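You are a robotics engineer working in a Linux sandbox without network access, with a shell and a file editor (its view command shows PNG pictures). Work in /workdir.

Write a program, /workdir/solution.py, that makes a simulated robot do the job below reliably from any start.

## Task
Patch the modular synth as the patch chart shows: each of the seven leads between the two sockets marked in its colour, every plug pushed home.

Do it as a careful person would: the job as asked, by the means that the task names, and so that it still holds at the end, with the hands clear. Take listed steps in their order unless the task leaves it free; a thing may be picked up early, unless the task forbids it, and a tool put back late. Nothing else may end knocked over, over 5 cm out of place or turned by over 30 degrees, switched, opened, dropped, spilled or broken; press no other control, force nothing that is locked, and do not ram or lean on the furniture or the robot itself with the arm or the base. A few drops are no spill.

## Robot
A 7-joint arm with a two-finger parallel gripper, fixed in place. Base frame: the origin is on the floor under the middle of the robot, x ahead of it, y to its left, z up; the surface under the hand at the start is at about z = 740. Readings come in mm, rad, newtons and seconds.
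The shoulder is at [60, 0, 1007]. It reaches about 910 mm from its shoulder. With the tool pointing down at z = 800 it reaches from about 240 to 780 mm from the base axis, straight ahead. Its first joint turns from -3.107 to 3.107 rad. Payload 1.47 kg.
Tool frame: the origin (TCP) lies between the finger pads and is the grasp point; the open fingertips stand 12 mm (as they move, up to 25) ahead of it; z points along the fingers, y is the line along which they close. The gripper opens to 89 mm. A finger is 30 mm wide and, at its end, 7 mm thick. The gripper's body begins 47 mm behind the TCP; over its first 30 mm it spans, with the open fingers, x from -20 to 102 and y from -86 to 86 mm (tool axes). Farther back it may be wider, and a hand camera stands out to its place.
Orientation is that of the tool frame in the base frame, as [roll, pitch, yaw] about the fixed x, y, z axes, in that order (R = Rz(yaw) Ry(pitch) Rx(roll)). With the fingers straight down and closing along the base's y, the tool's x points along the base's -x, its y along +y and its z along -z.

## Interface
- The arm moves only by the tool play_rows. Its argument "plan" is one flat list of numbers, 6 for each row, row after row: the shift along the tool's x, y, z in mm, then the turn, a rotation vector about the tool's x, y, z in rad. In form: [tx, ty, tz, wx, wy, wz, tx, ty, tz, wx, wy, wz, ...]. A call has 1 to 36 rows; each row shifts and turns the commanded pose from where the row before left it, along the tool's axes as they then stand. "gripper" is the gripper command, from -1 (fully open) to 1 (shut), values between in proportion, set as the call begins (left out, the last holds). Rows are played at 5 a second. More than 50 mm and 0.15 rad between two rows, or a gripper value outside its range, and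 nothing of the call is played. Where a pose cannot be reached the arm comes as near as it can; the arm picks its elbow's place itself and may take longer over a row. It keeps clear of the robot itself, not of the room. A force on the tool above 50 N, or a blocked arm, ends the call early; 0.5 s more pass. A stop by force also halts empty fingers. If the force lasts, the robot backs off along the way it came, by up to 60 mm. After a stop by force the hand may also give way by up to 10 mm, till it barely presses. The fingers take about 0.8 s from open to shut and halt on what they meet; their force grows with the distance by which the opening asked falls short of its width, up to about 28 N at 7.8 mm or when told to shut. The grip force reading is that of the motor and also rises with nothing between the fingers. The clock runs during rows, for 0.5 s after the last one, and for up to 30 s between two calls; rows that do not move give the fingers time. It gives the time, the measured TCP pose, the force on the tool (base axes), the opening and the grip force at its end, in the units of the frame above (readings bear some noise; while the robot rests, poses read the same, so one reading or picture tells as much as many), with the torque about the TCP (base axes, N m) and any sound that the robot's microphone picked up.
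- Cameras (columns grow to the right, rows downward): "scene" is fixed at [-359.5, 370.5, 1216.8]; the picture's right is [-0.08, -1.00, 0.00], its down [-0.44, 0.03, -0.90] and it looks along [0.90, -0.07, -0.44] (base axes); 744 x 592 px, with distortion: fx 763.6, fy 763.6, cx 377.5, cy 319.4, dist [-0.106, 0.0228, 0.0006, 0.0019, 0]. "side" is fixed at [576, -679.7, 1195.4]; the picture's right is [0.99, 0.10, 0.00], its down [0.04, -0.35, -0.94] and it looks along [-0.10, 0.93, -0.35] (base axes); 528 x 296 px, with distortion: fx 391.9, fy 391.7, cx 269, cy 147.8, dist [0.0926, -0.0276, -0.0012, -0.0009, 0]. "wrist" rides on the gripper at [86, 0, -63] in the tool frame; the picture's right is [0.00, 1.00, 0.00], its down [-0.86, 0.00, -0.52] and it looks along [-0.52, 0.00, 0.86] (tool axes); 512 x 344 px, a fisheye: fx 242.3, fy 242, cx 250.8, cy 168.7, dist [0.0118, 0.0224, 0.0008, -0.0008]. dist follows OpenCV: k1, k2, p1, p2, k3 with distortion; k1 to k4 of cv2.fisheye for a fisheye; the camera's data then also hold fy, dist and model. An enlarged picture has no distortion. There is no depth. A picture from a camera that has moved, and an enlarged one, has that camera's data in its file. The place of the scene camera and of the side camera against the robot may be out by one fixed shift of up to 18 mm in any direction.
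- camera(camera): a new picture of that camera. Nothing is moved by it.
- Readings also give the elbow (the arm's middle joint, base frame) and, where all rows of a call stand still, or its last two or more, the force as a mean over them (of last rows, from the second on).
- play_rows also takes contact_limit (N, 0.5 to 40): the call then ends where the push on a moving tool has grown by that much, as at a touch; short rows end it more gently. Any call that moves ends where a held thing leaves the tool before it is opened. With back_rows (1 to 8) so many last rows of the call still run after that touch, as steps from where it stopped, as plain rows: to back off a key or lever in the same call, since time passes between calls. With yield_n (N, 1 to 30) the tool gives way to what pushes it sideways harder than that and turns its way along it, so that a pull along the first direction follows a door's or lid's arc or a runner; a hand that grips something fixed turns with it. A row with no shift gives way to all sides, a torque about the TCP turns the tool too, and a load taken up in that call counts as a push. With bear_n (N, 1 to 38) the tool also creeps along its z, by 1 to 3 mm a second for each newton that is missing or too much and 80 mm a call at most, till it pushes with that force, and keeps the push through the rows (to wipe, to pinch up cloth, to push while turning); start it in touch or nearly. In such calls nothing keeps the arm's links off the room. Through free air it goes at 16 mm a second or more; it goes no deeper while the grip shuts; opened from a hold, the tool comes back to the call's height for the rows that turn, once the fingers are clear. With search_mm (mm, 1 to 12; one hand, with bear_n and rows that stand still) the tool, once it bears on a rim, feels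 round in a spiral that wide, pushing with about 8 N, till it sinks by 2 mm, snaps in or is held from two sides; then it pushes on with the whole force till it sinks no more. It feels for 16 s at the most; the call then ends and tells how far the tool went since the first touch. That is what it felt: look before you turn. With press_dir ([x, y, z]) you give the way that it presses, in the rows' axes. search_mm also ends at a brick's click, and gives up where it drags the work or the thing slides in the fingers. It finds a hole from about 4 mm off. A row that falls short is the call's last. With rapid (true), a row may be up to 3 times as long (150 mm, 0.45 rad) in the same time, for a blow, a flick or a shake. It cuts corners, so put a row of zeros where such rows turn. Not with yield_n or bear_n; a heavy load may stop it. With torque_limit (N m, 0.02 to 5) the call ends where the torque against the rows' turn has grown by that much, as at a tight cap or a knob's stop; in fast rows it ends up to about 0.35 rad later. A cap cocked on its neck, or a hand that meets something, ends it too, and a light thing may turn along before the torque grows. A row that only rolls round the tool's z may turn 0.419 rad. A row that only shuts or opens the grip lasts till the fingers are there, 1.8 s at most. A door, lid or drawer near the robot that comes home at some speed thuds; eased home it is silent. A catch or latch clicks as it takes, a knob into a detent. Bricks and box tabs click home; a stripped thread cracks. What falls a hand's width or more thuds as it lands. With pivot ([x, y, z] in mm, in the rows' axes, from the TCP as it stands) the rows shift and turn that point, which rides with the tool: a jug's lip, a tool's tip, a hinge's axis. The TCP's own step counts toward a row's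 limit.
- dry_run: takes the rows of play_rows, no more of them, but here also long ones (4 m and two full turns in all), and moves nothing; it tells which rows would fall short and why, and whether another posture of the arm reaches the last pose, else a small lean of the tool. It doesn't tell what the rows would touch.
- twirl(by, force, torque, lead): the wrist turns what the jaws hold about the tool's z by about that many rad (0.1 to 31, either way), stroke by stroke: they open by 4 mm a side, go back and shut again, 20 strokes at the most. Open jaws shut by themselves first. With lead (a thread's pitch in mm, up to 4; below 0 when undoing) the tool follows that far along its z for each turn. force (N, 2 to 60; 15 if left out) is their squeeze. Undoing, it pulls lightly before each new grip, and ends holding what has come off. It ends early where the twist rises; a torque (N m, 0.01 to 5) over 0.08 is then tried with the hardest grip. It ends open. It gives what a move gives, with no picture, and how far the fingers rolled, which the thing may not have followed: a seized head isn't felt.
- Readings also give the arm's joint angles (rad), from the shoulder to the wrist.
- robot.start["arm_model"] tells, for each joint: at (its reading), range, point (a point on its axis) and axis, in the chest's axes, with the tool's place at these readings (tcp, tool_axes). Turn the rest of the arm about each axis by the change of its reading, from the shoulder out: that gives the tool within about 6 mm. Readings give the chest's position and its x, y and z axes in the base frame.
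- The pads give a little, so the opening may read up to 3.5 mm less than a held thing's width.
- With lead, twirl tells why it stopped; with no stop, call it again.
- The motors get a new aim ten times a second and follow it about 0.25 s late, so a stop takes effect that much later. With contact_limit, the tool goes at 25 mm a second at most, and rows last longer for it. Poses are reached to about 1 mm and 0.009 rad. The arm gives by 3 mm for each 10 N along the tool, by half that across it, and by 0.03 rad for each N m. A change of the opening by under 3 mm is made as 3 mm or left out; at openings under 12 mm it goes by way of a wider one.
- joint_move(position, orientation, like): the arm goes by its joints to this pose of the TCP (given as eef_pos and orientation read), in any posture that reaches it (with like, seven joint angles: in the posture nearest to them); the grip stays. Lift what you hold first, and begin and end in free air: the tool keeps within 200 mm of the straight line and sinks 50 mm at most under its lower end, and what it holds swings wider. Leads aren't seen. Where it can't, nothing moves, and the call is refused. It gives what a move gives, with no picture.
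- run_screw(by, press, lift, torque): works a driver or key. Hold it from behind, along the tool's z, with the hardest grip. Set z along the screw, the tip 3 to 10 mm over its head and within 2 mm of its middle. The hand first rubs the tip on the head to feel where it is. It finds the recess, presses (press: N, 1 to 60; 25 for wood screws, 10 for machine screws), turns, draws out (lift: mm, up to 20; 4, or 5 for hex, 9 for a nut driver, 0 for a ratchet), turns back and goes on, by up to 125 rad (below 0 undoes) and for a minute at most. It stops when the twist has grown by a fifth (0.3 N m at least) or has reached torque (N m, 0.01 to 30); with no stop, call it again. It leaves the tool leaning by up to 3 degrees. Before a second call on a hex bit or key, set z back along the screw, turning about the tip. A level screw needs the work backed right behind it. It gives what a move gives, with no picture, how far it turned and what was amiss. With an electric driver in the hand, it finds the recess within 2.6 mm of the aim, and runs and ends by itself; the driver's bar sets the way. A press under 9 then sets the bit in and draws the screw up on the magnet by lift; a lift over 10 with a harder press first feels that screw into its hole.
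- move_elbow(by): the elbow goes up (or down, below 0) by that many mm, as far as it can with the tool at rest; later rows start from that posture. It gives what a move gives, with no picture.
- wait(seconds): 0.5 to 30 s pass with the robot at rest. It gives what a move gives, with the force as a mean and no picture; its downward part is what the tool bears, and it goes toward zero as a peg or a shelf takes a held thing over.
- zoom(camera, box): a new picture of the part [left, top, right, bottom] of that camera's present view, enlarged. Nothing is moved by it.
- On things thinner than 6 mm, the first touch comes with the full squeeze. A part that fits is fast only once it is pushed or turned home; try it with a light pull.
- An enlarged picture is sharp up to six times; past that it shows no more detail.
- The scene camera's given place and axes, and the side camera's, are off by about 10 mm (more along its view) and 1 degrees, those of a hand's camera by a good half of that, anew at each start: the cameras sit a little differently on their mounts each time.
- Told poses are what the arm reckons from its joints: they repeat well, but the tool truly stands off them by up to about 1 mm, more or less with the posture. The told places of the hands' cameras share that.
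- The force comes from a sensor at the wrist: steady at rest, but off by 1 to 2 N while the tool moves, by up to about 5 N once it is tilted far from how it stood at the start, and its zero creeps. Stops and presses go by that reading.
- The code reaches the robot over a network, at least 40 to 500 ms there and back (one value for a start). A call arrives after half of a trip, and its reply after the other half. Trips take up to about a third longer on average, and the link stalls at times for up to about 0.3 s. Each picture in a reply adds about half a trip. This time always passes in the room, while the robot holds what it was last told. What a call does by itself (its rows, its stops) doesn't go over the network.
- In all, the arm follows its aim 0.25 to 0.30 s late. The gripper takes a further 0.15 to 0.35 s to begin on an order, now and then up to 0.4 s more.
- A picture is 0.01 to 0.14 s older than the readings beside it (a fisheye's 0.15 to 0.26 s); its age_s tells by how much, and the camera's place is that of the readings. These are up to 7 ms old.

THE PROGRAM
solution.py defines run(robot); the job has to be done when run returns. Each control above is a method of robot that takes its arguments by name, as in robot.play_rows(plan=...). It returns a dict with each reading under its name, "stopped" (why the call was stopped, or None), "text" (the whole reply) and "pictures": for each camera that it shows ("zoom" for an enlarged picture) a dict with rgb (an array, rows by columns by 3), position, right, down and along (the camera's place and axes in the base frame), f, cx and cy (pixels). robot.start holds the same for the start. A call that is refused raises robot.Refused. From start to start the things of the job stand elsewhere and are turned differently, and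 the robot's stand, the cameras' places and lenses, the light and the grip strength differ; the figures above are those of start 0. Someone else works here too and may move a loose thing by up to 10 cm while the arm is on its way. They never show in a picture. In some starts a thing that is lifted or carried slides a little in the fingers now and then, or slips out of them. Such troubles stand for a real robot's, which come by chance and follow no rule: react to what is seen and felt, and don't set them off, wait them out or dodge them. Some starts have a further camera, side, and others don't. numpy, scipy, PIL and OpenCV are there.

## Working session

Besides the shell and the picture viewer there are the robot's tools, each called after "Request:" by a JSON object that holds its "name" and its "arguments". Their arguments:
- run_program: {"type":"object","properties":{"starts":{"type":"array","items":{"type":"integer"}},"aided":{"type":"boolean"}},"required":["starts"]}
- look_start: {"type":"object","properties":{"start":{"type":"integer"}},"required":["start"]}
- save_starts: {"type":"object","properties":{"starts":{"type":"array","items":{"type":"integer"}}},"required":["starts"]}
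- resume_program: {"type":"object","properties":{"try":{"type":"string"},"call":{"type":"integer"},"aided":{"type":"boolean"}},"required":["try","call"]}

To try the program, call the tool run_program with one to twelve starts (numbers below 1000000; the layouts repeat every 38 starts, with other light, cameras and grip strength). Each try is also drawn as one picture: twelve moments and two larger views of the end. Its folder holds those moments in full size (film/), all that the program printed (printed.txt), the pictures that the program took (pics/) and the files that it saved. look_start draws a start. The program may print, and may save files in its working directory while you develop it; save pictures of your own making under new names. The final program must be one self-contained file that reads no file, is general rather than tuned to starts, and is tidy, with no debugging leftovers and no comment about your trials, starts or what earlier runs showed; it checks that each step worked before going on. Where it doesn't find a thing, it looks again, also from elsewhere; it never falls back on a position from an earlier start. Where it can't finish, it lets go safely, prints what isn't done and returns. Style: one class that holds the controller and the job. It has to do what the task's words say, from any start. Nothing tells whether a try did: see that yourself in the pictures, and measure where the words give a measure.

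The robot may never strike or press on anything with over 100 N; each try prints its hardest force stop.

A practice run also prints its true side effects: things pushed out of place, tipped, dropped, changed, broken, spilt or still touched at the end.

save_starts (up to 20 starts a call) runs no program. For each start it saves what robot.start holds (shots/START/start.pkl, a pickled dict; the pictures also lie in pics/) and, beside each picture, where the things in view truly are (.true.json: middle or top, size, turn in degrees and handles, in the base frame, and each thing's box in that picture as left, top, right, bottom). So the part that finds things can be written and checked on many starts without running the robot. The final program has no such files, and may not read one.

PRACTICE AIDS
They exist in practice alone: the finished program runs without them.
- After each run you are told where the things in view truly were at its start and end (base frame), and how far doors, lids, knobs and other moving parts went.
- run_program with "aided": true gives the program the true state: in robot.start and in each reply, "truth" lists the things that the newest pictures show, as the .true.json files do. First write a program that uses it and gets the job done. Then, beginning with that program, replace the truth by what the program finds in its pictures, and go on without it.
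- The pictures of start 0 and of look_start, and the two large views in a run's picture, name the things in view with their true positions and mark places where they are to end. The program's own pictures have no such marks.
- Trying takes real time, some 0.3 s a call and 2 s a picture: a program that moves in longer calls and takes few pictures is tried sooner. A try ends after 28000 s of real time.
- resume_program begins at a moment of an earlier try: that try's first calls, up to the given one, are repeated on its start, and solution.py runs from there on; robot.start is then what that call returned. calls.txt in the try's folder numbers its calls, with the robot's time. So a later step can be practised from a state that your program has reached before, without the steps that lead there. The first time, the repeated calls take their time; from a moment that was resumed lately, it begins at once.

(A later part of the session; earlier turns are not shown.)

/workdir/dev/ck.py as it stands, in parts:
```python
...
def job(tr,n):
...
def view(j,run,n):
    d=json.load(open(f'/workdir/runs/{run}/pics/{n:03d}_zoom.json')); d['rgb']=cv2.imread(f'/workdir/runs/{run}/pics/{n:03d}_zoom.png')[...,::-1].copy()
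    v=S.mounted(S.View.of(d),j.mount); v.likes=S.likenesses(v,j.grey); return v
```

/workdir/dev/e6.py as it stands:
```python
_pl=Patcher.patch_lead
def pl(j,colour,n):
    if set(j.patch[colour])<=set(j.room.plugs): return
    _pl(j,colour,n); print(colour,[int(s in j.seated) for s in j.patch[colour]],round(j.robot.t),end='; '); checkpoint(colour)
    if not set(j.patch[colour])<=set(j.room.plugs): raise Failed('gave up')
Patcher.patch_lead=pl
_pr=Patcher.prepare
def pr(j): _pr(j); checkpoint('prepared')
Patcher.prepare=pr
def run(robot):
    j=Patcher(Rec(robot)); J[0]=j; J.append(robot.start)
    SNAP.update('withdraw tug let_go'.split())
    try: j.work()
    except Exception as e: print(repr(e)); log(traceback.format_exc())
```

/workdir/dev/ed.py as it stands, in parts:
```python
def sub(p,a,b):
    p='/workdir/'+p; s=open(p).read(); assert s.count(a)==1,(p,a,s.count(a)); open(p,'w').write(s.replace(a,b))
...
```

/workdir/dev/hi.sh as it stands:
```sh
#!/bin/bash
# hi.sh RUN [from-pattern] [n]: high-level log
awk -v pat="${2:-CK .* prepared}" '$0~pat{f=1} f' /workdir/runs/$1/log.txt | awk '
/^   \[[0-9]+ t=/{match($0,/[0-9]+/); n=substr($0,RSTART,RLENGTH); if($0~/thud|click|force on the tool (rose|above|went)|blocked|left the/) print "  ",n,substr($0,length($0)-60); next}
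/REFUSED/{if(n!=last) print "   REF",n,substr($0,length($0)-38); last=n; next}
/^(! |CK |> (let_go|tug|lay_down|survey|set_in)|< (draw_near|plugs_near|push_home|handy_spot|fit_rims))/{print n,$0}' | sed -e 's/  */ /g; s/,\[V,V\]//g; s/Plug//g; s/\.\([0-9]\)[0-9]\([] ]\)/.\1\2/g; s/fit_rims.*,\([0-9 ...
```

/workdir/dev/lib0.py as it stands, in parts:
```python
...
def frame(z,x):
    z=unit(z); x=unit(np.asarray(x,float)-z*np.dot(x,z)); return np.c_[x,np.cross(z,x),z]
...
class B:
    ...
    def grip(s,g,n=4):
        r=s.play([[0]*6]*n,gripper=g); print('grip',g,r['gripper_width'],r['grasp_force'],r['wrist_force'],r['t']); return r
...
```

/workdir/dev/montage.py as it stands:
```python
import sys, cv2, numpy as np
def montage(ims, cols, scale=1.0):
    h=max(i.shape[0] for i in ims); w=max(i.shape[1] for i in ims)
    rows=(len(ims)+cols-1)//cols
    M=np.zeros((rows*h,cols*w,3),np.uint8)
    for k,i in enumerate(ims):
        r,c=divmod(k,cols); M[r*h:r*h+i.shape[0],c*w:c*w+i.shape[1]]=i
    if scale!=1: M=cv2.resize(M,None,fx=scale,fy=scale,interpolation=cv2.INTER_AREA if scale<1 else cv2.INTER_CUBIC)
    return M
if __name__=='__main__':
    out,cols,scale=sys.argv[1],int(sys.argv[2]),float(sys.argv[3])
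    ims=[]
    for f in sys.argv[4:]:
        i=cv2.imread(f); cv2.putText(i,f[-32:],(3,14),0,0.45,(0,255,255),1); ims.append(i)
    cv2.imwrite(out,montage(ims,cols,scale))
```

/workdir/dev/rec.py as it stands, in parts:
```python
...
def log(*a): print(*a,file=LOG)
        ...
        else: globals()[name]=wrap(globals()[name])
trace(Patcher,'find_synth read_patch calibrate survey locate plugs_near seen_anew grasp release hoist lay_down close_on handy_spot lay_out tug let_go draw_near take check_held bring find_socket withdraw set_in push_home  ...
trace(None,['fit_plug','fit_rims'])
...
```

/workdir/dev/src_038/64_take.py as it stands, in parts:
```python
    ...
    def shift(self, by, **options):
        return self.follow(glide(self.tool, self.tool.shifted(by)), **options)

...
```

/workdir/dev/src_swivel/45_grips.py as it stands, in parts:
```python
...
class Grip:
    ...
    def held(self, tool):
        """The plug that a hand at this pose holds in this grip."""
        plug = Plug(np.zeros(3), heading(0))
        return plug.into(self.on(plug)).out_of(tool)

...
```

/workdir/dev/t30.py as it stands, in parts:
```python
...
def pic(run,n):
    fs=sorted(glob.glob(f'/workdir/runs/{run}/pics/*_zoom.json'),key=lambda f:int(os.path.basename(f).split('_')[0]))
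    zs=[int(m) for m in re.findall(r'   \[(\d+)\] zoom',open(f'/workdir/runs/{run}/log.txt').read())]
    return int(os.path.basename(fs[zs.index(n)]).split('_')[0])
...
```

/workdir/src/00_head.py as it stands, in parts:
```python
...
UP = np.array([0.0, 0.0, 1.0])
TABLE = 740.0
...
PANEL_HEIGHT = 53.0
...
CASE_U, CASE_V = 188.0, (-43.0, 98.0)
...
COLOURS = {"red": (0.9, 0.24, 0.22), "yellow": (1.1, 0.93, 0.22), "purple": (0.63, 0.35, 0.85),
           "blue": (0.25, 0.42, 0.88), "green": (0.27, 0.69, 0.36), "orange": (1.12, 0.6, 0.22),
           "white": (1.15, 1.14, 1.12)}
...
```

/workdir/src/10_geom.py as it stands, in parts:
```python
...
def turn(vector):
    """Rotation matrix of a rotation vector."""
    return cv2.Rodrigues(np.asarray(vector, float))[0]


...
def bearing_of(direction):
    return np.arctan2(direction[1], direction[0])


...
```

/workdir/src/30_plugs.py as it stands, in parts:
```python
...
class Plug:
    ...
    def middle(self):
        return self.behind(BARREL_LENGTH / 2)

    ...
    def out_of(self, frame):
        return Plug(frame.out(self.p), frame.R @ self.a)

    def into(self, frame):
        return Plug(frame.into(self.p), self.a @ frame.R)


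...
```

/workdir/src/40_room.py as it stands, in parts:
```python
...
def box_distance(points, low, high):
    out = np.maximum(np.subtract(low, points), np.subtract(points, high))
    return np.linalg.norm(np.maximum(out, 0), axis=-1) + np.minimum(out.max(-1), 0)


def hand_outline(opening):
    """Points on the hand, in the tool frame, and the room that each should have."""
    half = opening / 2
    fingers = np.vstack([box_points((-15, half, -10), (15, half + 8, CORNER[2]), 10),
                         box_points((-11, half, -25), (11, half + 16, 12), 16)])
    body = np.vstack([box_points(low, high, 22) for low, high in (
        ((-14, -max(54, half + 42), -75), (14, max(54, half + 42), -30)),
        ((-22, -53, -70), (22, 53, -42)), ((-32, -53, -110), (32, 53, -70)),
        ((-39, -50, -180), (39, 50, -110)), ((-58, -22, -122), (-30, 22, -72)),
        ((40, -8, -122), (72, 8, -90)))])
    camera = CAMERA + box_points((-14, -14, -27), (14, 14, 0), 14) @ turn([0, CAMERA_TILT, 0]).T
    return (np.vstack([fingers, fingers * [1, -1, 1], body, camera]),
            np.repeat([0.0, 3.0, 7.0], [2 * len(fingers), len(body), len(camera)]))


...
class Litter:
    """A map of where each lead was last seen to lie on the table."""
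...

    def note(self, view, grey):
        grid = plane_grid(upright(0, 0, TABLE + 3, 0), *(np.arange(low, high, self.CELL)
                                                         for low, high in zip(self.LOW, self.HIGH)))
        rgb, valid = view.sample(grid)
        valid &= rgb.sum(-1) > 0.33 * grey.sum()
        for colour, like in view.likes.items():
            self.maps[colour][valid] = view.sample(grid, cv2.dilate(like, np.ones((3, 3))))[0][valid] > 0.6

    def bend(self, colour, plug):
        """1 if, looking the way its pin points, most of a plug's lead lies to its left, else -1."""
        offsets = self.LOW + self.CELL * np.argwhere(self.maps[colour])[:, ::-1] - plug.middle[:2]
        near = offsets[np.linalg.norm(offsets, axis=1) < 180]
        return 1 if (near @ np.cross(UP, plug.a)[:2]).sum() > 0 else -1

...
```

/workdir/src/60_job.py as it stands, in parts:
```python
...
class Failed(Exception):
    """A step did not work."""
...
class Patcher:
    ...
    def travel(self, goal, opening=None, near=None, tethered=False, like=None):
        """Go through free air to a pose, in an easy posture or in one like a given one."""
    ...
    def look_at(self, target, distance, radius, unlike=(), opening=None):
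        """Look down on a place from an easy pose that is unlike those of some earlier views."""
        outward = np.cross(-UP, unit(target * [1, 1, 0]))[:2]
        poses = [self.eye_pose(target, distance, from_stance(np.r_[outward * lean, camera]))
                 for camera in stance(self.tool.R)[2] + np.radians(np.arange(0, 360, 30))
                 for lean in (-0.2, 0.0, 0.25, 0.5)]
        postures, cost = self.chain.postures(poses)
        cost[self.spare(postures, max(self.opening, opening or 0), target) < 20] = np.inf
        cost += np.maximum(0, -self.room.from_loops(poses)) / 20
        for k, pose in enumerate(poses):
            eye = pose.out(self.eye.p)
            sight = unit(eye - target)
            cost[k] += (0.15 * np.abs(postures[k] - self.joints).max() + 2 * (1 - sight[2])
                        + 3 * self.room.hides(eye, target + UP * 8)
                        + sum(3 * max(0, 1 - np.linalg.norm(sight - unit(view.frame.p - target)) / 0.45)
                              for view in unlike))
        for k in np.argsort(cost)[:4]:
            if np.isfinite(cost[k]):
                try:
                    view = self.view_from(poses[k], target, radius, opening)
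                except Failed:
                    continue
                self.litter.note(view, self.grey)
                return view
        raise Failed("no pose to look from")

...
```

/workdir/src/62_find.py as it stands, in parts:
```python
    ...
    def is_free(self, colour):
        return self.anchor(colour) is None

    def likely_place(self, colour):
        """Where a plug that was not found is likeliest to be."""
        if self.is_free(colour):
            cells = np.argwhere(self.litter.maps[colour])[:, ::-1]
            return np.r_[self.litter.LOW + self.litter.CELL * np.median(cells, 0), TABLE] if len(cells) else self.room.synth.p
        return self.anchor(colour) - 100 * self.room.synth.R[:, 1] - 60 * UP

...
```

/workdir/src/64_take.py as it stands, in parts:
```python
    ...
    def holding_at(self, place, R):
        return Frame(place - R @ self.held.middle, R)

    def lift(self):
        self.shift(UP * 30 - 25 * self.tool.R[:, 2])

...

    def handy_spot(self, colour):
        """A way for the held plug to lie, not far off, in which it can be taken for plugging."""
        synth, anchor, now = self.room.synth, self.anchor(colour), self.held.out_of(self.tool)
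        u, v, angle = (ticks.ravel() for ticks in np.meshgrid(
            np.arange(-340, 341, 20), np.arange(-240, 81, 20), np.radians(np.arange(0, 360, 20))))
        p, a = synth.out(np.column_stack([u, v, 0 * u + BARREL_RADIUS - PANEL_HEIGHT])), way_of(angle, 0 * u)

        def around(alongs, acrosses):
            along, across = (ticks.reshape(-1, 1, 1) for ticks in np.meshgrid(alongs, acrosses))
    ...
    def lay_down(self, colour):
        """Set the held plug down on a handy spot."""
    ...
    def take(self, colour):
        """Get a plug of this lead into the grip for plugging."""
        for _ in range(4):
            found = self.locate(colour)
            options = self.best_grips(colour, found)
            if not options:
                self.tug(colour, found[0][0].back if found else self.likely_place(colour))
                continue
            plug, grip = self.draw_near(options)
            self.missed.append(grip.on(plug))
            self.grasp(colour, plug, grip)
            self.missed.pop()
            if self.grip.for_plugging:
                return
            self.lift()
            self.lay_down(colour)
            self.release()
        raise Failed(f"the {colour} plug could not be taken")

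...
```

Request:
{"name": "run_program", "arguments": {"starts": [9,16,21]}}

```text
start 9: the program ran to its end; ended at 137 s after 82 calls; force stops 0; side effects: mod yellow lead b is still touched; picture: runs/041_start9/film.png
truly, at the start (base frame, mm): red patch lead middle [464.0, 294.0, 744.0]; red patch plug middle [462.0, 195.0, 745.0], turned -44.0 degrees; red patch plug middle [505.0, 202.0, 745.0], turned 13.0 degrees; yellow patch lead middle [421.0, -251.0, 742.0]; yellow patch plug middle [347.0, -184.0, 745.0], turned -143.0 degrees; yellow patch plug middle [384.0, -158.0, 745.0], turned -135.0 degrees; purple patch lead middle [713.0, -409.0, 742.0]; purple patch plug middle [648.0, -332.0, 745.0], turned -150.0 degrees; purple patch plug middle [687.0, -312.0, 745.0], turned -149.0 degrees; blue patch lead middle [337.0, 193.0, 742.0]; blue patch plug middle [293.0, 104.0, 745.0], turned 168.0 degrees; blue patch plug middle [335.0, 94.0, 745.0], turned 167.0 degrees; green patch lead middle [580.0, 282.0, 742.0]; green patch plug middle [558.0, 184.0, 745.0], turned -176.0 degrees; green patch plug middle [602.0, 184.0, 745.0], turned -176.0 degrees; orange patch lead middle [461.0, -475.0, 742.0]
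truly, at the end (base frame, mm): red patch lead middle [464.0, 294.0, 744.0]; red patch plug middle [462.0, 195.0, 745.0], turned -44.0 degrees; red patch plug middle [505.0, 202.0, 745.0], turned 13.0 degrees; yellow patch lead middle [355.0, -374.0, 951.0]; yellow patch plug middle [349.0, -391.0, 783.0], turned 123.0 degrees; yellow patch plug middle [295.0, -355.0, 1074.0], turned 8.0 degrees; purple patch lead middle [713.0, -409.0, 742.0]; purple patch plug middle [648.0, -332.0, 745.0], turned -150.0 degrees; purple patch plug middle [687.0, -312.0, 745.0], turned -149.0 degrees; blue patch lead middle [337.0, 193.0, 742.0]; blue patch plug middle [293.0, 104.0, 745.0], turned 168.0 degrees; blue patch plug middle [335.0, 94.0, 745.0], turned 167.0 degrees; green patch lead middle [580.0, 282.0, 742.0]; green patch plug middle [558.0, 184.0, 745.0], turned -176.0 degrees; green patch plug middle [602.0, 184.0, 745.0], turned -176.0 degrees; orange patch lead middle [461.0, -475.0, 742.0]

start 16: the program ran to its end; ended at 126 s after 85 calls; force stops 0; side effects: mod yellow lead b is still touched; picture: runs/041_start16/film.png
truly, at the start (base frame, mm): red patch lead middle [169.0, 641.0, 742.0]; red patch plug middle [206.0, 549.0, 745.0], turned -142.0 degrees; red patch plug middle [242.0, 574.0, 745.0], turned -145.0 degrees; yellow patch lead middle [464.0, 197.0, 742.0]; yellow patch plug middle [365.0, 213.0, 745.0], turned -111.0 degrees; yellow patch plug middle [382.0, 254.0, 745.0], turned -104.0 degrees; purple patch lead middle [694.0, 120.0, 743.0]; purple patch plug middle [638.0, 212.0, 745.0], turned -159.0 degrees; purple patch plug middle [683.0, 211.0, 745.0], turned -151.0 degrees; blue patch lead middle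 [106.0, 356.0, 742.0]; blue patch plug middle [197.0, 317.0, 745.0], turned -98.0 degrees; blue patch plug middle [205.0, 360.0, 745.0], turned -98.0 degrees; green patch lead middle [200.0, 690.0, 742.0]; green patch plug middle [256.0, 607.0, 745.0], turned -131.0 degrees; green patch plug middle [286.0, 640.0, 745.0], turned -131.0 degrees; orange patch lead middle [660.0, 94.0, 744.0]
truly, at the end (base frame, mm): red patch lead middle [169.0, 641.0, 742.0]; red patch plug middle [206.0, 549.0, 745.0], turned -142.0 degrees; red patch plug middle [242.0, 574.0, 745.0], turned -145.0 degrees; yellow patch lead middle [527.0, 34.0, 983.0]; yellow patch plug middle [523.0, 44.0, 843.0], turned -86.0 degrees; yellow patch plug middle [482.0, 14.0, 1073.0], turned -160.0 degrees; purple patch lead middle [694.0, 120.0, 743.0]; purple patch plug middle [638.0, 212.0, 745.0], turned -159.0 degrees; purple patch plug middle [683.0, 211.0, 745.0], turned -151.0 degrees; blue patch lead middle [106.0, 356.0, 742.0]; blue patch plug middle [197.0, 317.0, 745.0], turned -98.0 degrees; blue patch plug middle [205.0, 360.0, 745.0], turned -98.0 degrees; green patch lead middle [200.0, 690.0, 742.0]; green patch plug middle [256.0, 607.0, 745.0], turned -131.0 degrees; green patch plug middle [286.0, 640.0, 745.0], turned -131.0 degrees; orange patch lead middle [660.0, 94.0, 744.0]

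start 21: the program ran to its end; ended at 165 s after 84 calls; force stops 0; side effects: mod blue lead b is still touched; picture: runs/041_start21/film.png
truly, at the start (base frame, mm): red patch lead middle [504.0, 318.0, 742.0]; red patch plug middle [482.0, 221.0, 745.0], turned -177.0 degrees; red patch plug middle [526.0, 221.0, 745.0], turned -178.0 degrees; yellow patch lead middle [307.0, -242.0, 742.0]; yellow patch plug middle [301.0, -142.0, 745.0], turned 173.0 degrees; yellow patch plug middle [344.0, -149.0, 745.0], turned 174.0 degrees; purple patch lead middle [546.0, -405.0, 742.0]; purple patch plug middle [536.0, -306.0, 745.0], turned 176.0 degrees; purple patch plug middle [580.0, -311.0, 745.0], turned 176.0 degrees; blue patch lead middle [441.0, 135.0, 743.0]; blue patch plug middle [377.0, 59.0, 745.0], turned 154.0 degrees; blue patch plug middle [417.0, 39.0, 745.0], turned -177.0 degrees; green patch lead middle [594.0, 302.0, 742.0]; green patch plug middle [556.0, 209.0, 745.0], turned 173.0 degrees; green patch plug middle [599.0, 202.0, 745.0], turned 173.0 degrees; orange patch lead middle [452.0, -392.0, 742.0]
truly, at the end (base frame, mm): red patch lead middle [504.0, 318.0, 742.0]; red patch plug middle [482.0, 221.0, 745.0], turned -177.0 degrees; red patch plug middle [526.0, 221.0, 745.0], turned -178.0 degrees; yellow patch lead middle [307.0, -242.0, 742.0]; yellow patch plug middle [301.0, -142.0, 745.0], turned 173.0 degrees; yellow patch plug middle [344.0, -149.0, 745.0], turned 174.0 degrees; purple patch lead middle [546.0, -405.0, 742.0]; purple patch plug middle [536.0, -306.0, 745.0], turned 176.0 degrees; purple patch plug middle [580.0, -311.0, 745.0], turned 176.0 degrees; blue patch lead middle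 [395.0, 273.0, 960.0]; blue patch plug middle [385.0, 289.0, 798.0], turned 72.0 degrees; blue patch plug middle [336.0, 255.0, 1076.0], turned 80.0 degrees; green patch lead middle [594.0, 302.0, 742.0]; green patch plug middle [556.0, 209.0, 745.0], turned 173.0 degrees; green patch plug middle [599.0, 202.0, 745.0], turned 173.0 degrees; orange patch lead middle [452.0, -392.0, 742.0]
```

```bash
cd /workdir && for s in 9 16 21; do echo $s; awk '/> close_on/{f=1} f' runs/041_start$s/log.txt | grep -o 'F=\[[^]]*\] w=[0-9.]*\|stopped\|zoom' | sed 's/F=//; s/ w=.*//' | tr '\n' ' '; echo; done; python3 dev/montage.py /tmp/m.png 6 0.42 $(for s in 9 16 21; do ls runs/041_start$s/pics/*_zoom.png | tail -9 | head -1; ls runs/041_start$s/n_*; done)
```

```text
9
[0.0, 0.6, 0.1] [0.7, -1.0, -0.3] [-1.3, 1.5, 0.4] [-1.3, 1.3, 0.2] [-0.8, 1.0, -0.1] [0.0, 0.7, 0.3] [0.8, 0.4, 0.0] [2.0, 0.9, -0.5] [4.6, 1.7, -0.7] zoom [6.4, 2.7, -0.7] [6.4, 3.7, -0.9] [-0.5, 0.3, 0.3] zoom [-0.5, 0.5, 0.1] [0.0, 0.4, 0.1] [0.2, 0.5, -0.3] zoom [-0.1, 0.6, 0.5] [-0.2, 0.5, -0.2] [-0.3, 0.9, 0.1] zoom [-0.4, 0.7, 0.1] [-0.2, 0.4, 0.1] [-0.3, 0.6, -0.2] [-0.3, 0.3, 0.0] [0.0, 0.1, 0.2] [-0.2, 0.5, -0.1] [-0.3, 0.3, -0.1] [0.2, 0.6, -0.3] zoom 
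16
[0.1, -0.1, 0.1] [1.8, -0.9, -0.6] [-1.4, -0.2, 0.1] [-0.9, -0.2, 0.3] [-0.5, -0.4, 0.0] [-0.5, 0.0, -0.2] [-0.2, 0.1, -0.4] [0.1, 0.6, -0.2] [0.2, 1.0, -0.3] [0.4, 1.5, -0.3] [0.8, 2.9, -0.5] [1.2, 3.5, -0.7] zoom [1.5, 4.6, -0.6] [1.5, 6.6, -0.9] [1.6, 7.5, -1.0] zoom [1.1, 8.0, -0.9] [0.1, 0.1, -0.1] [-0.1, 0.1, -0.1] zoom [-0.3, 0.1, -0.1] [-0.1, 0.2, -0.1] [0.1, 0.0, -0.2] zoom [0.0, -0.1, -0.3] [-0.1, -0.1, -0.1] [-0.1, -0.1, -0.1] [0.0, -0.2, -0.4] [-0.1, -0.1, -0.1] [0.1, -0.1, -0.2] [0.0, -0.2, -0.4] [-0.1, -0.3, -0.3] zoom 
21
[0.2, -0.2, 0.3] [1.0, 1.1, -0.3] [-0.4, -0.7, 0.0] [-0.1, -0.6, 0.1] [-0.1, -0.4, 0.2] [0.1, -0.4, 0.1] [0.3, -0.4, 0.0] [0.9, -0.5, -0.1] [2.0, -0.8, -0.2] [6.0, -2.5, -0.6] zoom [5.8, -2.8, -0.8] [6.8, -3.7, -1.0] [0.3, -0.4, 0.2] zoom [0.3, -0.2, 0.0] [0.1, -0.1, 0.2] [-0.1, -0.1, 0.1] zoom [0.1, -0.3, 0.1] [0.1, -0.1, 0.3] [0.1, -0.2, 0.0] zoom [0.1, -0.2, 0.1] [0.0, 0.0, 0.0] [0.2, 0.0, 0.0] [0.0, 0.0, -0.1] [0.1, 0.1, 0.0] [0.0, 0.2, -0.2] [0.0, 0.0, -0.1] [0.2, -0.1, -0.1] zoom 
```

View /tmp/m.png

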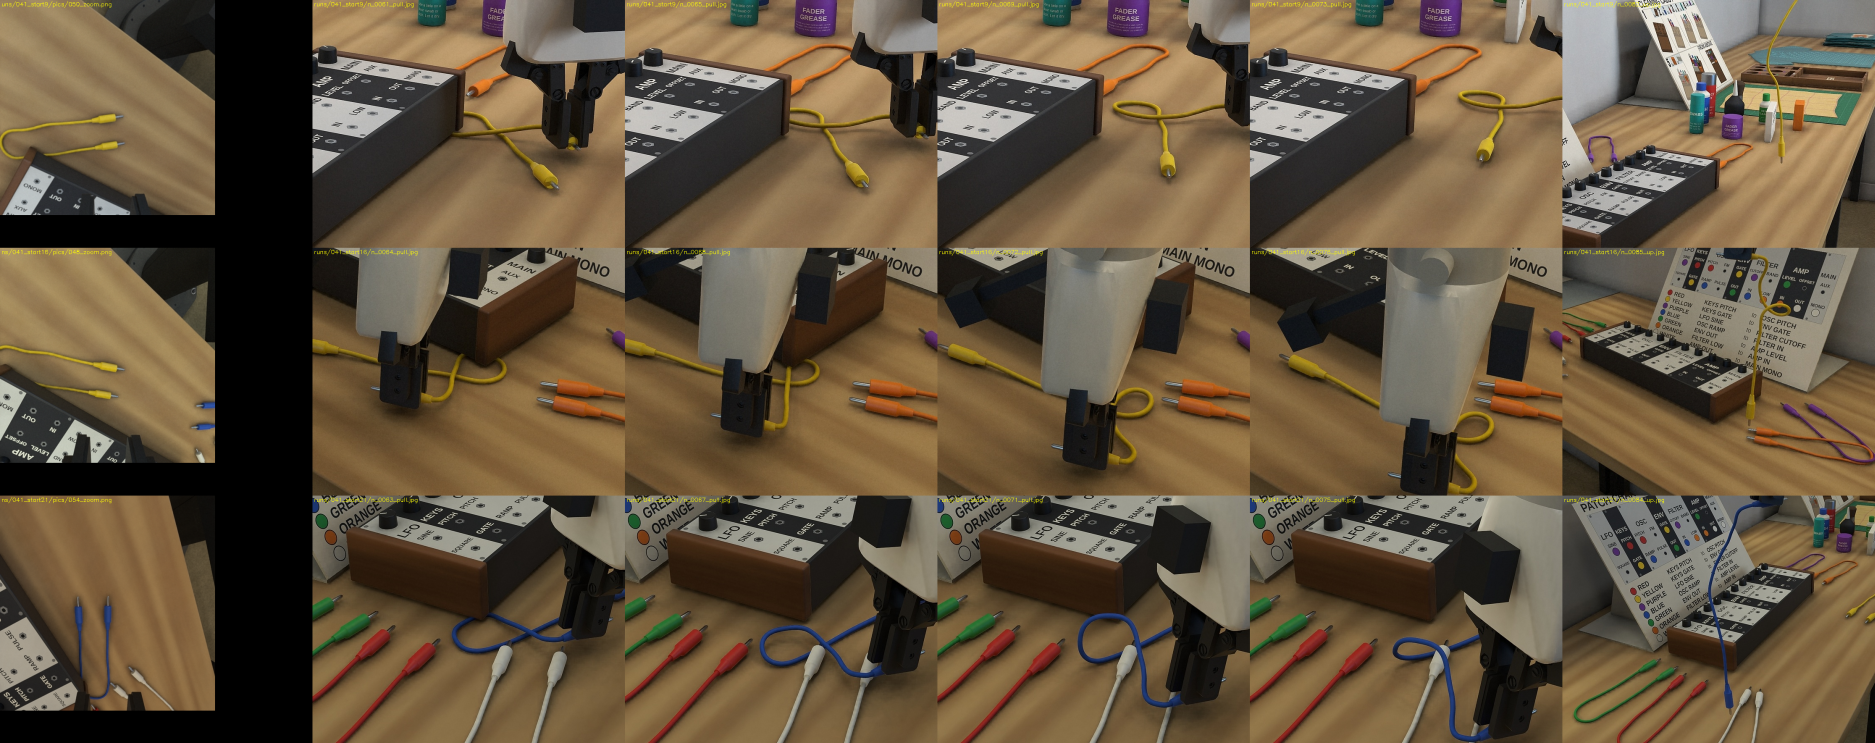

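```bash
cd /workdir && cat > /tmp/p4.py <<'EOF'
from ed import *
sub('src/40_room.py','''    def note(self, view, grey):
''','''    def note(self, view, grey, synth):
''')
sub('src/40_room.py','''        valid &= rgb.sum(-1) > 0.33 * grey.sum()
''','''        valid &= rgb.sum(-1) > 0.25 * grey.sum()
        for height in np.linspace(0, PANEL_HEIGHT, 5):
            valid &= from_case(synth, grid + (view.frame.p - grid) * height / (view.frame.p[2] - TABLE)) > 1
''')
sub('src/40_room.py','''    def bend(self, colour, plug):''','''    def places(self, colour):
        cells = self.LOW + self.CELL * np.argwhere(self.maps[colour])[:, ::-1]
        return np.column_stack([cells, np.full(len(cells), TABLE)])

    def bend(self, colour, plug):''')
sub('src/40_room.py','''        offsets = self.LOW + self.CELL * np.argwhere(self.maps[colour])[:, ::-1] - plug.middle[:2]
        near = offsets[np.linalg.norm(offsets, axis=1) < 180]
        return 1 if (near @ np.cross(UP, plug.a)[:2]).sum() > 0 else -1''','''        offsets = self.places(colour) - plug.middle
        near = offsets[np.linalg.norm(offsets, axis=1) < 180]
        return 1 if (near @ np.cross(UP, plug.a)).sum() > 0 else -1''')
sub('src/40_room.py','''def hand_outline(''','''def from_case(synth, points):
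    """How far points are from the synth's case, seen from above."""
    return box_distance(synth.into(points)[..., :2], (-CASE_U, CASE_V[0]), (CASE_U, CASE_V[1]))


def hand_outline(''')
sub('src/60_job.py','self.litter.note(view, self.grey)','self.litter.note(view, self.grey, self.room.synth)')
sub('src/62_find.py','''            cells = np.argwhere(self.litter.maps[colour])[:, ::-1]
            return np.r_[self.litter.LOW + self.litter.CELL * np.median(cells, 0), TABLE] if len(cells) else self.room.synth.p''','''            places = self.litter.places(colour)
            return np.median(places, 0) if len(places) else self.room.synth.p''')
EOF
PYTHONPATH=dev python3 /tmp/p4.py; cat > dev/t31.py <<'EOF'
from ck import *
from S import *
from t30 import pic
from multiprocessing import Pool
def f(run):
    ck=sorted(int(x.split('_')[-1][:-4]) for x in glob.glob(f'/workdir/runs/{run}/ck_*.pkl'))[0]; j=job(run,ck)
    zs=[int(m) for m in re.findall(r'   \[(\d+)\] zoom',open(f'/workdir/runs/{run}/log.txt').read())]
    L=Litter()
    for n in [z for z in zs if z<=ck][-4:]: L.note(view(j,run,pic(run,n)),j.grey,j.room.synth)
    out=[]
    for c in COLOURS:
        P=L.places(c); d=from_case(j.room.synth,P)
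        if (d<16).any(): out.append(f'{c} n={len(P)} <4:{(d<4).sum()} <8:{(d<8).sum()} <12:{(d<12).sum()} <16:{(d<16).sum()} at {j.room.synth.into(P[d.argmin()])[:2].round()}')
    return f'{run} {out}'
if __name__=='__main__':
    with Pool(2) as p: print('\n'.join(p.map(f,sys.argv[1:])))
EOF
cd dev; OMP_NUM_THREADS=1 python3 t31.py 041_start{9,16,21} 040_start{1,2,5,6,7,9,10,11} 038_start{12,14,4,8} 031_start{0,3}
```

```text
multiprocessing.pool.RemoteTraceback: 
"""
Traceback (most recent call last):
  File "/workdir/dev/t31.py", line 6, in f
    ck=sorted(int(x.split('_')[-1][:-4]) for x in glob.glob(f'/workdir/runs/{run}/ck_*.pkl'))[0]; j=job(run,ck)
       ~~~~~~~~~~~~~~~~~~~~~~~~~~~~~~~~~~~~~~~~~~~~~~~~~~~~~~~~~~~~~~~~~~~~~~~~~~~~~~~~~~~~~~^^^
IndexError: list index out of range
"""

The above exception was the direct cause of the following exception:

Traceback (most recent call last):
  File "/workdir/dev/t31.py", line 16, in <module>
    with Pool(2) as p: print('\n'.join(p.map(f,sys.argv[1:])))
                                       ~~~~~^^^^^^^^^^^^^^^^
IndexError: list index out of range
```

```bash
cd /workdir/dev; OMP_NUM_THREADS=1 python3 t31.py 040_start{1,2,5,6,7,9,10,11} 038_start{12,14,4,8} 031_start{0,3}
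```

```text
040_start1 []
040_start2 []
040_start5 []
040_start6 []
040_start7 ['white n=9347 <4:0 <8:0 <12:0 <16:1 at [204.  99.]']
040_start9 ['yellow n=235 <4:2 <8:6 <12:10 <16:14 at [190. -12.]']
040_start10 []
040_start11 []
038_start12 []
038_start14 []
038_start4 []
038_start8 []
031_start0 []
031_start3 []
```

```bash
cd /workdir && cat > /tmp/p5.py <<'EOF'
from ed import *
sub('src/62_find.py','''    def likely_place(self''','''    def trapped(self, colour):
        """1 or -1 if a free lead's cord seems to run under the case's right or left front corner, else 0."""
        synth, places = self.room.synth, self.litter.places(colour)
        u, v, _ = synth.into(places[from_case(synth, places) < 10 + 6 * min(self.doubt, 1)]).T
        sides = np.sign(u[(np.abs(u) > CASE_U - 70) & (v < 30)])
        return int(np.sign(sides.sum())) if self.is_free(colour) and len(sides) >= 2 else 0

    def likely_place(self''')
sub('src/64_take.py','''            if self.is_free(colour):
                later =''','''            if self.trapped(colour):
                grips = [(cost - 1 + 2 * np.cos(grip.angle) ** 2, grip) for cost, grip in grips if not grip.for_plugging]
                later = min(2.0, from_case(self.room.synth, plug.middle) / 40)
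            elif self.is_free(colour):
                later =''')
sub('src/64_take.py','''    def handy_spot(self''','''    def draw_out(self, colour):
        """Draw the held plug slantwise away from a corner of the case, till its cord is out from under it."""
        synth, side, plug = self.room.synth, self.trapped(colour), self.held.out_of(self.tool)
        corner, way = synth.out([side * CASE_U, CASE_V[0], -PANEL_HEIGHT]), synth.R @ [0.6 * side, -0.8, 0]
        slack = max(65, np.linalg.norm(plug.middle - corner) - 45)
        R = turn(UP * (bearing_of(way) - bearing_of(plug.a))) @ self.tool.R
        self.shift(UP * 20, contact_limit=18)
        self.travel(self.holding_at(corner + slack * way + UP * 50, R), tethered=True)
        if self.shift(130 * way + UP * 25, contact_limit=18):
            raise Failed(f"the {colour} lead is caught under the synth")
        self.litter.maps[colour][:] = False

    def handy_spot(self''')
sub('src/64_take.py','''            self.lift()
            self.lay_down(colour)
''','''            if self.trapped(colour):
                self.draw_out(colour)
            else:
                self.lift()
            self.lay_down(colour)
''')
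sub('dev/rec.py',' take_by_neck',' take_by_neck draw_out')
sub('dev/e6.py',"'withdraw tug let_go'","'withdraw tug let_go draw_out lay_down'")
EOF
PYTHONPATH=dev python3 /tmp/p5.py; python3 dev/mk.py rec e6
```

```text
2133 lines
```

Request:
{"name": "run_program", "arguments": {"starts": [9,16,21,24,12,13]}}

```text
start 9: the program ran to its end; ended at 1306 s after 814 calls; force stops 0; side effects: none; picture: runs/042_start9/film.png
truly, at the start (base frame, mm): red patch lead middle [464.0, 294.0, 744.0]; red patch plug middle [462.0, 195.0, 745.0], turned -44.0 degrees; red patch plug middle [505.0, 202.0, 745.0], turned 13.0 degrees; yellow patch lead middle [421.0, -251.0, 742.0]; yellow patch plug middle [347.0, -184.0, 745.0], turned -143.0 degrees; yellow patch plug middle [384.0, -158.0, 745.0], turned -135.0 degrees; purple patch lead middle [713.0, -409.0, 742.0]; purple patch plug middle [648.0, -332.0, 745.0], turned -150.0 degrees; purple patch plug middle [687.0, -312.0, 745.0], turned -149.0 degrees; blue patch lead middle [337.0, 193.0, 742.0]; blue patch plug middle [293.0, 104.0, 745.0], turned 168.0 degrees; blue patch plug middle [335.0, 94.0, 745.0], turned 167.0 degrees; green patch lead middle [580.0, 282.0, 742.0]; green patch plug middle [558.0, 184.0, 745.0], turned -176.0 degrees; green patch plug middle [602.0, 184.0, 745.0], turned -176.0 degrees; orange patch lead middle [461.0, -475.0, 742.0]
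truly, at the end (base frame, mm): red patch lead middle [565.0, 23.0, 882.0]; red patch plug middle [526.0, 33.0, 803.0], turned 115.0 degrees; red patch plug middle [523.0, -2.0, 803.0], turned -164.0 degrees; yellow patch lead middle [533.0, -17.0, 838.0]; yellow patch plug middle [516.0, -71.0, 803.0], turned 6.0 degrees; yellow patch plug middle [487.0, 37.0, 803.0], turned 152.0 degrees; purple patch lead middle [545.0, -19.0, 883.0]; purple patch plug middle [513.0, -106.0, 803.0], turned 25.0 degrees; purple patch plug middle [529.0, 68.0, 803.0], turned -16.0 degrees; blue patch lead middle [506.0, -48.0, 890.0]; blue patch plug middle [484.0, 2.0, 803.0], turned -172.0 degrees; blue patch plug middle [474.0, -103.0, 803.0], turned -147.0 degrees; green patch lead middle [523.0, -120.0, 888.0]; green patch plug middle [477.0, -68.0, 803.0], turned 148.0 degrees; green patch plug middle [507.0, -176.0, 803.0], turned -135.0 degrees; orange patch lead middle [508.0, -152.0, 886.0]
red [1, 1] 215; purple [1, 1] 389; yellow [1, 1] 593; green [1, 1] 770; blue [1, 1] 940; orange [1, 1] 1115; white [1, 1] 1295; All seven leads are patched.

start 16: the program ran to its end; ended at 1464 s after 1016 calls; force stops 0; side effects: none; picture: runs/042_start16/film.png
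truly, at the start (base frame, mm): red patch lead middle [169.0, 641.0, 742.0]; red patch plug middle [206.0, 549.0, 745.0], turned -142.0 degrees; red patch plug middle [242.0, 574.0, 745.0], turned -145.0 degrees; yellow patch lead middle [464.0, 197.0, 742.0]; yellow patch plug middle [365.0, 213.0, 745.0], turned -111.0 degrees; yellow patch plug middle [382.0, 254.0, 745.0], turned -104.0 degrees; purple patch lead middle [694.0, 120.0, 743.0]; purple patch plug middle [638.0, 212.0, 745.0], turned -159.0 degrees; purple patch plug middle [683.0, 211.0, 745.0], turned -151.0 degrees; blue patch lead middle [106.0, 356.0, 742.0]; blue patch plug middle [197.0, 317.0, 745.0], turned -98.0 degrees; blue patch plug middle [205.0, 360.0, 745.0], turned -98.0 degrees; green patch lead middle [200.0, 690.0, 742.0]; green patch plug middle [256.0, 607.0, 745.0], turned -131.0 degrees; green patch plug middle [286.0, 640.0, 745.0], turned -131.0 degrees; orange patch lead middle [660.0, 94.0, 744.0]
truly, at the end (base frame, mm): red patch lead middle [364.0, 473.0, 873.0]; red patch plug middle [335.0, 442.0, 803.0], turned 179.0 degrees; red patch plug middle [358.0, 416.0, 803.0], turned -116.0 degrees; yellow patch lead middle [375.0, 398.0, 865.0]; yellow patch plug middle [406.0, 364.0, 803.0], turned 168.0 degrees; yellow patch plug middle [306.0, 416.0, 803.0], turned -76.0 degrees; purple patch lead middle [393.0, 424.0, 879.0]; purple patch plug middle [429.0, 338.0, 803.0], turned 66.0 degrees; purple patch plug middle [311.0, 468.0, 803.0], turned 0.0 degrees; blue patch lead middle [385.0, 383.0, 867.0]; blue patch plug middle [329.0, 390.0, 803.0], turned -162.0 degrees; blue patch plug middle [400.0, 312.0, 803.0], turned -108.0 degrees; green patch lead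 middle [444.0, 330.0, 891.0]; green patch plug middle [377.0, 338.0, 803.0], turned -166.0 degrees; green patch plug middle [476.0, 286.0, 803.0], turned -106.0 degrees; orange patch lead middle [451.0, 298.0, 891.0]
red [1, 1] 192; purple [1, 1] 344; yellow lead: the fingers did not close on the yellow plug's barrel
yellow [1, 1] 608; green [1, 1] 768; blue [1, 1] 912; orange [1, 1] 1070; white lead: there is no clear way
white lead: there is no clear way
white lead: there is no clear way
white lead: there is no clear way
white lead: there is no clear way
white lead: there is no clear way
white [0, 0] 1461; gave up
Not done: white

start 21: the program ran to its end; ended at 1726 s after 913 calls; force stops 0; side effects: none; picture: runs/042_start21/film.png
truly, at the start (base frame, mm): red patch lead middle [504.0, 318.0, 742.0]; red patch plug middle [482.0, 221.0, 745.0], turned -177.0 degrees; red patch plug middle [526.0, 221.0, 745.0], turned -178.0 degrees; yellow patch lead middle [307.0, -242.0, 742.0]; yellow patch plug middle [301.0, -142.0, 745.0], turned 173.0 degrees; yellow patch plug middle [344.0, -149.0, 745.0], turned 174.0 degrees; purple patch lead middle [546.0, -405.0, 742.0]; purple patch plug middle [536.0, -306.0, 745.0], turned 176.0 degrees; purple patch plug middle [580.0, -311.0, 745.0], turned 176.0 degrees; blue patch lead middle [441.0, 135.0, 743.0]; blue patch plug middle [377.0, 59.0, 745.0], turned 154.0 degrees; blue patch plug middle [417.0, 39.0, 745.0], turned -177.0 degrees; green patch lead middle [594.0, 302.0, 742.0]; green patch plug middle [556.0, 209.0, 745.0], turned 173.0 degrees; green patch plug middle [599.0, 202.0, 745.0], turned 173.0 degrees; orange patch lead middle [452.0, -392.0, 742.0]
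truly, at the end (base frame, mm): red patch lead middle [545.0, 81.0, 888.0]; red patch plug middle [513.0, 86.0, 803.0], turned 177.0 degrees; red patch plug middle [514.0, 51.0, 803.0], turned -155.0 degrees; yellow patch lead middle [531.0, 39.0, 883.0]; yellow patch plug middle [515.0, -19.0, 803.0], turned -6.0 degrees; yellow patch plug middle [474.0, 85.0, 803.0], turned -23.0 degrees; purple patch lead middle [537.0, 36.0, 884.0]; purple patch plug middle [516.0, -54.0, 803.0], turned 34.0 degrees; purple patch plug middle [512.0, 121.0, 803.0], turned -42.0 degrees; blue patch lead middle [502.0, 15.0, 864.0]; blue patch plug middle [477.0, -55.0, 803.0], turned -171.0 degrees; blue patch plug middle [474.0, 50.0, 803.0], turned -153.0 degrees; green patch lead middle [522.0, -71.0, 890.0]; green patch plug middle [476.0, -20.0, 803.0], turned 154.0 degrees; green patch plug middle [518.0, -124.0, 803.0], turned -148.0 degrees; orange patch lead middle [520.0, -93.0, 880.0]
red [1, 1] 279; purple [1, 1] 490; yellow [1, 1] 683; green [1, 1] 888; blue lead: no socket is seen
blue [1, 1] 1264; orange [1, 1] 1468; white [1, 1] 1714; All seven leads are patched.

start 24: the program ran to its end; ended at 1860 s after 1166 calls; force stops 1, the hardest at 50 N; side effects: none; picture: runs/042_start24/film.png
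truly, at the start (base frame, mm): red patch lead middle [456.0, 326.0, 742.0]; red patch plug middle [462.0, 227.0, 745.0], turned -161.0 degrees; red patch plug middle [504.0, 240.0, 745.0], turned -161.0 degrees; yellow patch lead middle [371.0, -362.0, 742.0]; yellow patch plug middle [349.0, -265.0, 745.0], turned -180.0 degrees; yellow patch plug middle [393.0, -264.0, 745.0], turned 96.0 degrees; purple patch lead middle [489.0, -418.0, 742.0]; purple patch plug middle [524.0, -323.0, 745.0], turned 150.0 degrees; purple patch plug middle [548.0, -344.0, 745.0], turned 162.0 degrees; blue patch lead middle [422.0, 104.0, 742.0]; blue patch plug middle [358.0, 28.0, 745.0], turned 154.0 degrees; blue patch plug middle [397.0, 7.0, 745.0], turned 128.0 degrees; green patch lead middle [599.0, 319.0, 742.0]; green patch plug middle [555.0, 230.0, 745.0], turned 170.0 degrees; green patch plug middle [598.0, 219.0, 745.0], turned 170.0 degrees; orange patch lead middle [393.0, -402.0, 744.0]
truly, at the end (base frame, mm): red patch lead middle [530.0, 101.0, 886.0]; red patch plug middle [496.0, 104.0, 803.0], turned 167.0 degrees; red patch plug middle [495.0, 69.0, 803.0], turned -158.0 degrees; yellow patch lead middle [514.0, 52.0, 878.0]; yellow patch plug middle [492.0, -1.0, 803.0], turned -19.0 degrees; yellow patch plug middle [457.0, 105.0, 803.0], turned -28.0 degrees; purple patch lead middle [522.0, 51.0, 881.0]; purple patch plug middle [491.0, -36.0, 803.0], turned 24.0 degrees; purple patch plug middle [497.0, 139.0, 803.0], turned -51.0 degrees; blue patch lead middle [422.0, 47.0, 854.0]; blue patch plug middle [456.0, 70.0, 803.0], turned 115.0 degrees; blue patch plug middle [452.0, -35.0, 803.0], turned -149.0 degrees; green patch lead middle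 [497.0, -51.0, 890.0]; green patch plug middle [453.0, 0.0, 803.0], turned 152.0 degrees; green patch plug middle [488.0, -106.0, 803.0], turned -149.0 degrees; orange patch lead middle [463.0, -42.0, 850.0]
red [1, 1] 227; purple [1, 1] 393; yellow [1, 1] 567; green [1, 1] 743; blue lead: the fingers met something beside the blue plug
blue lead: the fingers did not close on the blue plug's barrel
blue lead: the arm fell short of its pose
blue lead: the fingers did not close on the blue plug's barrel
blue lead: there is no room at the blue plug
blue [1, 1] 1344; orange lead: the fingers met something beside the orange plug
orange [1, 1] 1621; white [1, 1] 1850; All seven leads are patched.

start 12: the program ran to its end; ended at 1543 s after 1109 calls; force stops 0; side effects: none; picture: runs/042_start12/film.png
truly, at the start (base frame, mm): red patch lead middle [404.0, 240.0, 742.0]; red patch plug middle [413.0, 141.0, 745.0], turned -159.0 degrees; red patch plug middle [455.0, 154.0, 745.0], turned -160.0 degrees; yellow patch lead middle [244.0, -307.0, 742.0]; yellow patch plug middle [266.0, -209.0, 745.0], turned 157.0 degrees; yellow patch plug middle [306.0, -228.0, 745.0], turned 158.0 degrees; purple patch lead middle [503.0, -485.0, 742.0]; purple patch plug middle [475.0, -390.0, 745.0], turned -174.0 degrees; purple patch plug middle [518.0, -386.0, 745.0], turned -173.0 degrees; blue patch lead middle [231.0, 91.0, 742.0]; blue patch plug middle [243.0, -8.0, 745.0], turned -158.0 degrees; blue patch plug middle [285.0, 7.0, 745.0], turned -158.0 degrees; green patch lead middle [512.0, 201.0, 742.0]; green patch plug middle [490.0, 103.0, 745.0], turned -177.0 degrees; green patch plug middle [534.0, 103.0, 745.0], turned -177.0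 degrees; orange patch lead middle [407.0, -493.0, 742.0]
truly, at the end (base frame, mm): red patch lead middle [468.0, -56.0, 889.0]; red patch plug middle [437.0, -29.0, 803.0], turned 154.0 degrees; red patch plug middle [435.0, -64.0, 803.0], turned -158.0 degrees; yellow patch lead middle [421.0, -107.0, 823.0]; yellow patch plug middle [431.0, -133.0, 803.0], turned 49.0 degrees; yellow patch plug middle [398.0, -26.0, 803.0], turned -154.0 degrees; purple patch lead middle [459.0, -81.0, 883.0]; purple patch plug middle [429.0, -168.0, 804.0], turned 37.0 degrees; purple patch plug middle [439.0, 6.0, 803.0], turned -28.0 degrees; blue patch lead middle [423.0, -111.0, 887.0]; blue patch plug middle [396.0, -61.0, 803.0], turned -150.0 degrees; blue patch plug middle [390.0, -166.0, 803.0], turned -138.0 degrees; green patch lead middle [448.0, -175.0, 880.0]; green patch plug middle [392.0, -131.0, 803.0], turned 141.0 degrees; green patch plug middle [425.0, -238.0, 803.0], turned -162.0 degrees; orange patch lead middle [412.0, -191.0, 882.0]
red [1, 1] 221; purple [1, 1] 424; yellow lead: there is no way to the socket
yellow lead: the arm fell short of its pose
yellow lead: the yellow plug is not where it was
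yellow lead: the yellow plug is not where it was
yellow [1, 1] 868; green [1, 1] 1030; blue [1, 1] 1207; orange [1, 1] 1378; white [1, 1] 1534; All seven leads are patched.

start 13: the program ran to its end; ended at 1194 s after 819 calls; force stops 0; side effects: none; picture: runs/042_start13/film.png
truly, at the start (base frame, mm): red patch lead middle [173.0, 594.0, 742.0]; red patch plug middle [232.0, 515.0, 745.0], turned -127.0 degrees; red patch plug middle [261.0, 548.0, 745.0], turned -128.0 degrees; yellow patch lead middle [459.0, 15.0, 742.0]; yellow patch plug middle [386.0, 83.0, 745.0], turned -144.0 degrees; yellow patch plug middle [423.0, 108.0, 745.0], turned -143.0 degrees; purple patch lead middle [674.0, 114.0, 742.0]; purple patch plug middle [606.0, 186.0, 745.0], turned -147.0 degrees; purple patch plug middle [644.0, 209.0, 745.0], turned -146.0 degrees; blue patch lead middle [174.0, 432.0, 742.0]; blue patch plug middle [211.0, 365.0, 745.0], turned -143.0 degrees; blue patch plug middle [254.0, 374.0, 745.0], turned -170.0 degrees; green patch lead middle [219.0, 671.0, 742.0]; green patch plug middle [302.0, 617.0, 745.0], turned -107.0 degrees; green patch plug middle [317.0, 658.0, 745.0], turned -107.0 degrees; orange patch lead middle [505.0, 88.0, 742.0]
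truly, at the end (base frame, mm): red patch lead middle [388.0, 470.0, 885.0]; red patch plug middle [358.0, 449.0, 803.0], turned -172.0 degrees; red patch plug middle [382.0, 424.0, 803.0], turned -115.0 degrees; yellow patch lead middle [395.0, 414.0, 892.0]; yellow patch plug middle [430.0, 373.0, 803.0], turned 60.0 degrees; yellow patch plug middle [329.0, 422.0, 803.0], turned 16.0 degrees; purple patch lead middle [414.0, 432.0, 880.0]; purple patch plug middle [454.0, 348.0, 803.0], turned 75.0 degrees; purple patch plug middle [334.0, 474.0, 803.0], turned 2.0 degrees; blue patch lead middle [383.0, 348.0, 818.0]; blue patch plug middle [426.0, 321.0, 803.0], turned -104.0 degrees; blue patch plug middle [354.0, 397.0, 803.0], turned -106.0 degrees; green patch lead middle [468.0, 339.0, 892.0]; green patch plug middle [402.0, 346.0, 803.0], turned -164.0 degrees; green patch plug middle [503.0, 297.0, 803.0], turned -94.0 degrees; orange patch lead middle [479.0, 321.0, 883.0]
red [1, 1] 209; purple [1, 1] 370; yellow [1, 1] 519; green [1, 1] 688; blue [1, 1] 855; orange [1, 1] 1023; white [1, 1] 1186; All seven leads are patched.
```

```bash
cd /workdir; dev/hi.sh 042_start16 'CK .* purple' 22; echo; dev/hi.sh 042_start16 'CK .* orange' 24
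```

```text
 CK 249 purple
257 < plugs_near [[([356.4 217.2 745.0],[-0.9 0.3 0. ])],[([374.9 257.2 745.2],[-0.9 0.3 0.0])]]
259 < draw_near [([374.9 257.2 745.2],[-0.9 0.3 0.0]),Grip(89,1,27,-8)]
271 > lay_down yellow
271 < handy_spot ([491.6 0.0 745.4],[-0.1 -0.9 0. ])
283 < plugs_near [[([492.0 -1.8 744.8],[ 0.1 -0.9 0. ])]]
286 < draw_near [([492.0 -1.8 744.8],[ 0.1 -0.9 0. ]),Grip(75,-1,28,0)]
   rims 1.1
 REF 307 ng [ 1.6 -0. 0. 2.7 1.3 -0.5 0.2]
311 > set_in yellow [0,1] 0.25
   rims 1.6 1.6 1.7
333 < push_home True
345 < plugs_near [[([361.5 305.1 754.8],[ 0.1 -0.6 -0.7])]]
348 < draw_near [([361.5 305.1 754.8],[ 0.1 -0.6 -0.7]),Grip(75,-1,28,60)]
356 ! close_on Failed: the fingers did not close on the yellow plug's barrel
356 ! grasp Failed: the fingers did not close on the yellow plug's barrel
356 ! take Failed: the fingers did not close on the yellow plug's barrel
356 ! plug_in Failed: the fingers did not close on the yellow plug's barrel
356 > let_go yellow
370 < plugs_near [[([362.8 306.0 755.0],[ 0.2 -0.5 -0.7])]]
370 > tug yellow [355.2 326.6 783.6]
397 < plugs_near [[([251.5 220.3 745.1],[-0.3 -0.9 -0.1])]]

 CK 756 orange
765 < plugs_near [[([171.5 406.0 745.2],[ 0.3 -0.9 0. ])],[([212.9 420.9 745.3],[ 0.3 -0.9 0.0])]]
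767 < draw_near [([212.9 420.9 745.3],[ 0.3 -0.9 0.0]),Grip(75,-1,20,0)]
776 ! draw_out Failed: there is no clear way
776 ! take Failed: there is no clear way
776 ! plug_in Failed: there is no clear way
776 > let_go white
777 > lay_down white
777 < handy_spot ([194.9 419.1 745.4],[ 0.1 -0.9 0. ])
794 < plugs_near [[([194.9 417.5 745.2],[ 0.1 -0.9 0. ])],[([170.5 405.2 745.4],[ 0.3 -0.9 0. ])]]
796 < draw_near [([194.9 417.5 745.2],[ 0.1 -0.9 0. ]),Grip(89,-1,27,0)]
805 ! draw_out Failed: there is no clear way
805 ! take Failed: there is no clear way
805 ! plug_in Failed: there is no clear way
805 > let_go white
806 > lay_down white
806 < handy_spot ([181.6 434.0 745.4],[ 0.1 -0.9 0. ])
823 < plugs_near [[([181.6 434.2 745.2],[ 0.1 -0.9 -0. ])],[([159.7 417.8 745.2],[ 0.3 -0.9 -0. ])]]
825 < draw_near [([181.6 434.2 745.2],[ 0.1 -0.9 -0. ]),Grip(105,-1,4,0)]
834 ! draw_out Failed: there is no clear way
834 ! take Failed: there is no clear way
834 ! plug_in Failed: there is no clear way
834 > let_go white
835 > lay_down white
```

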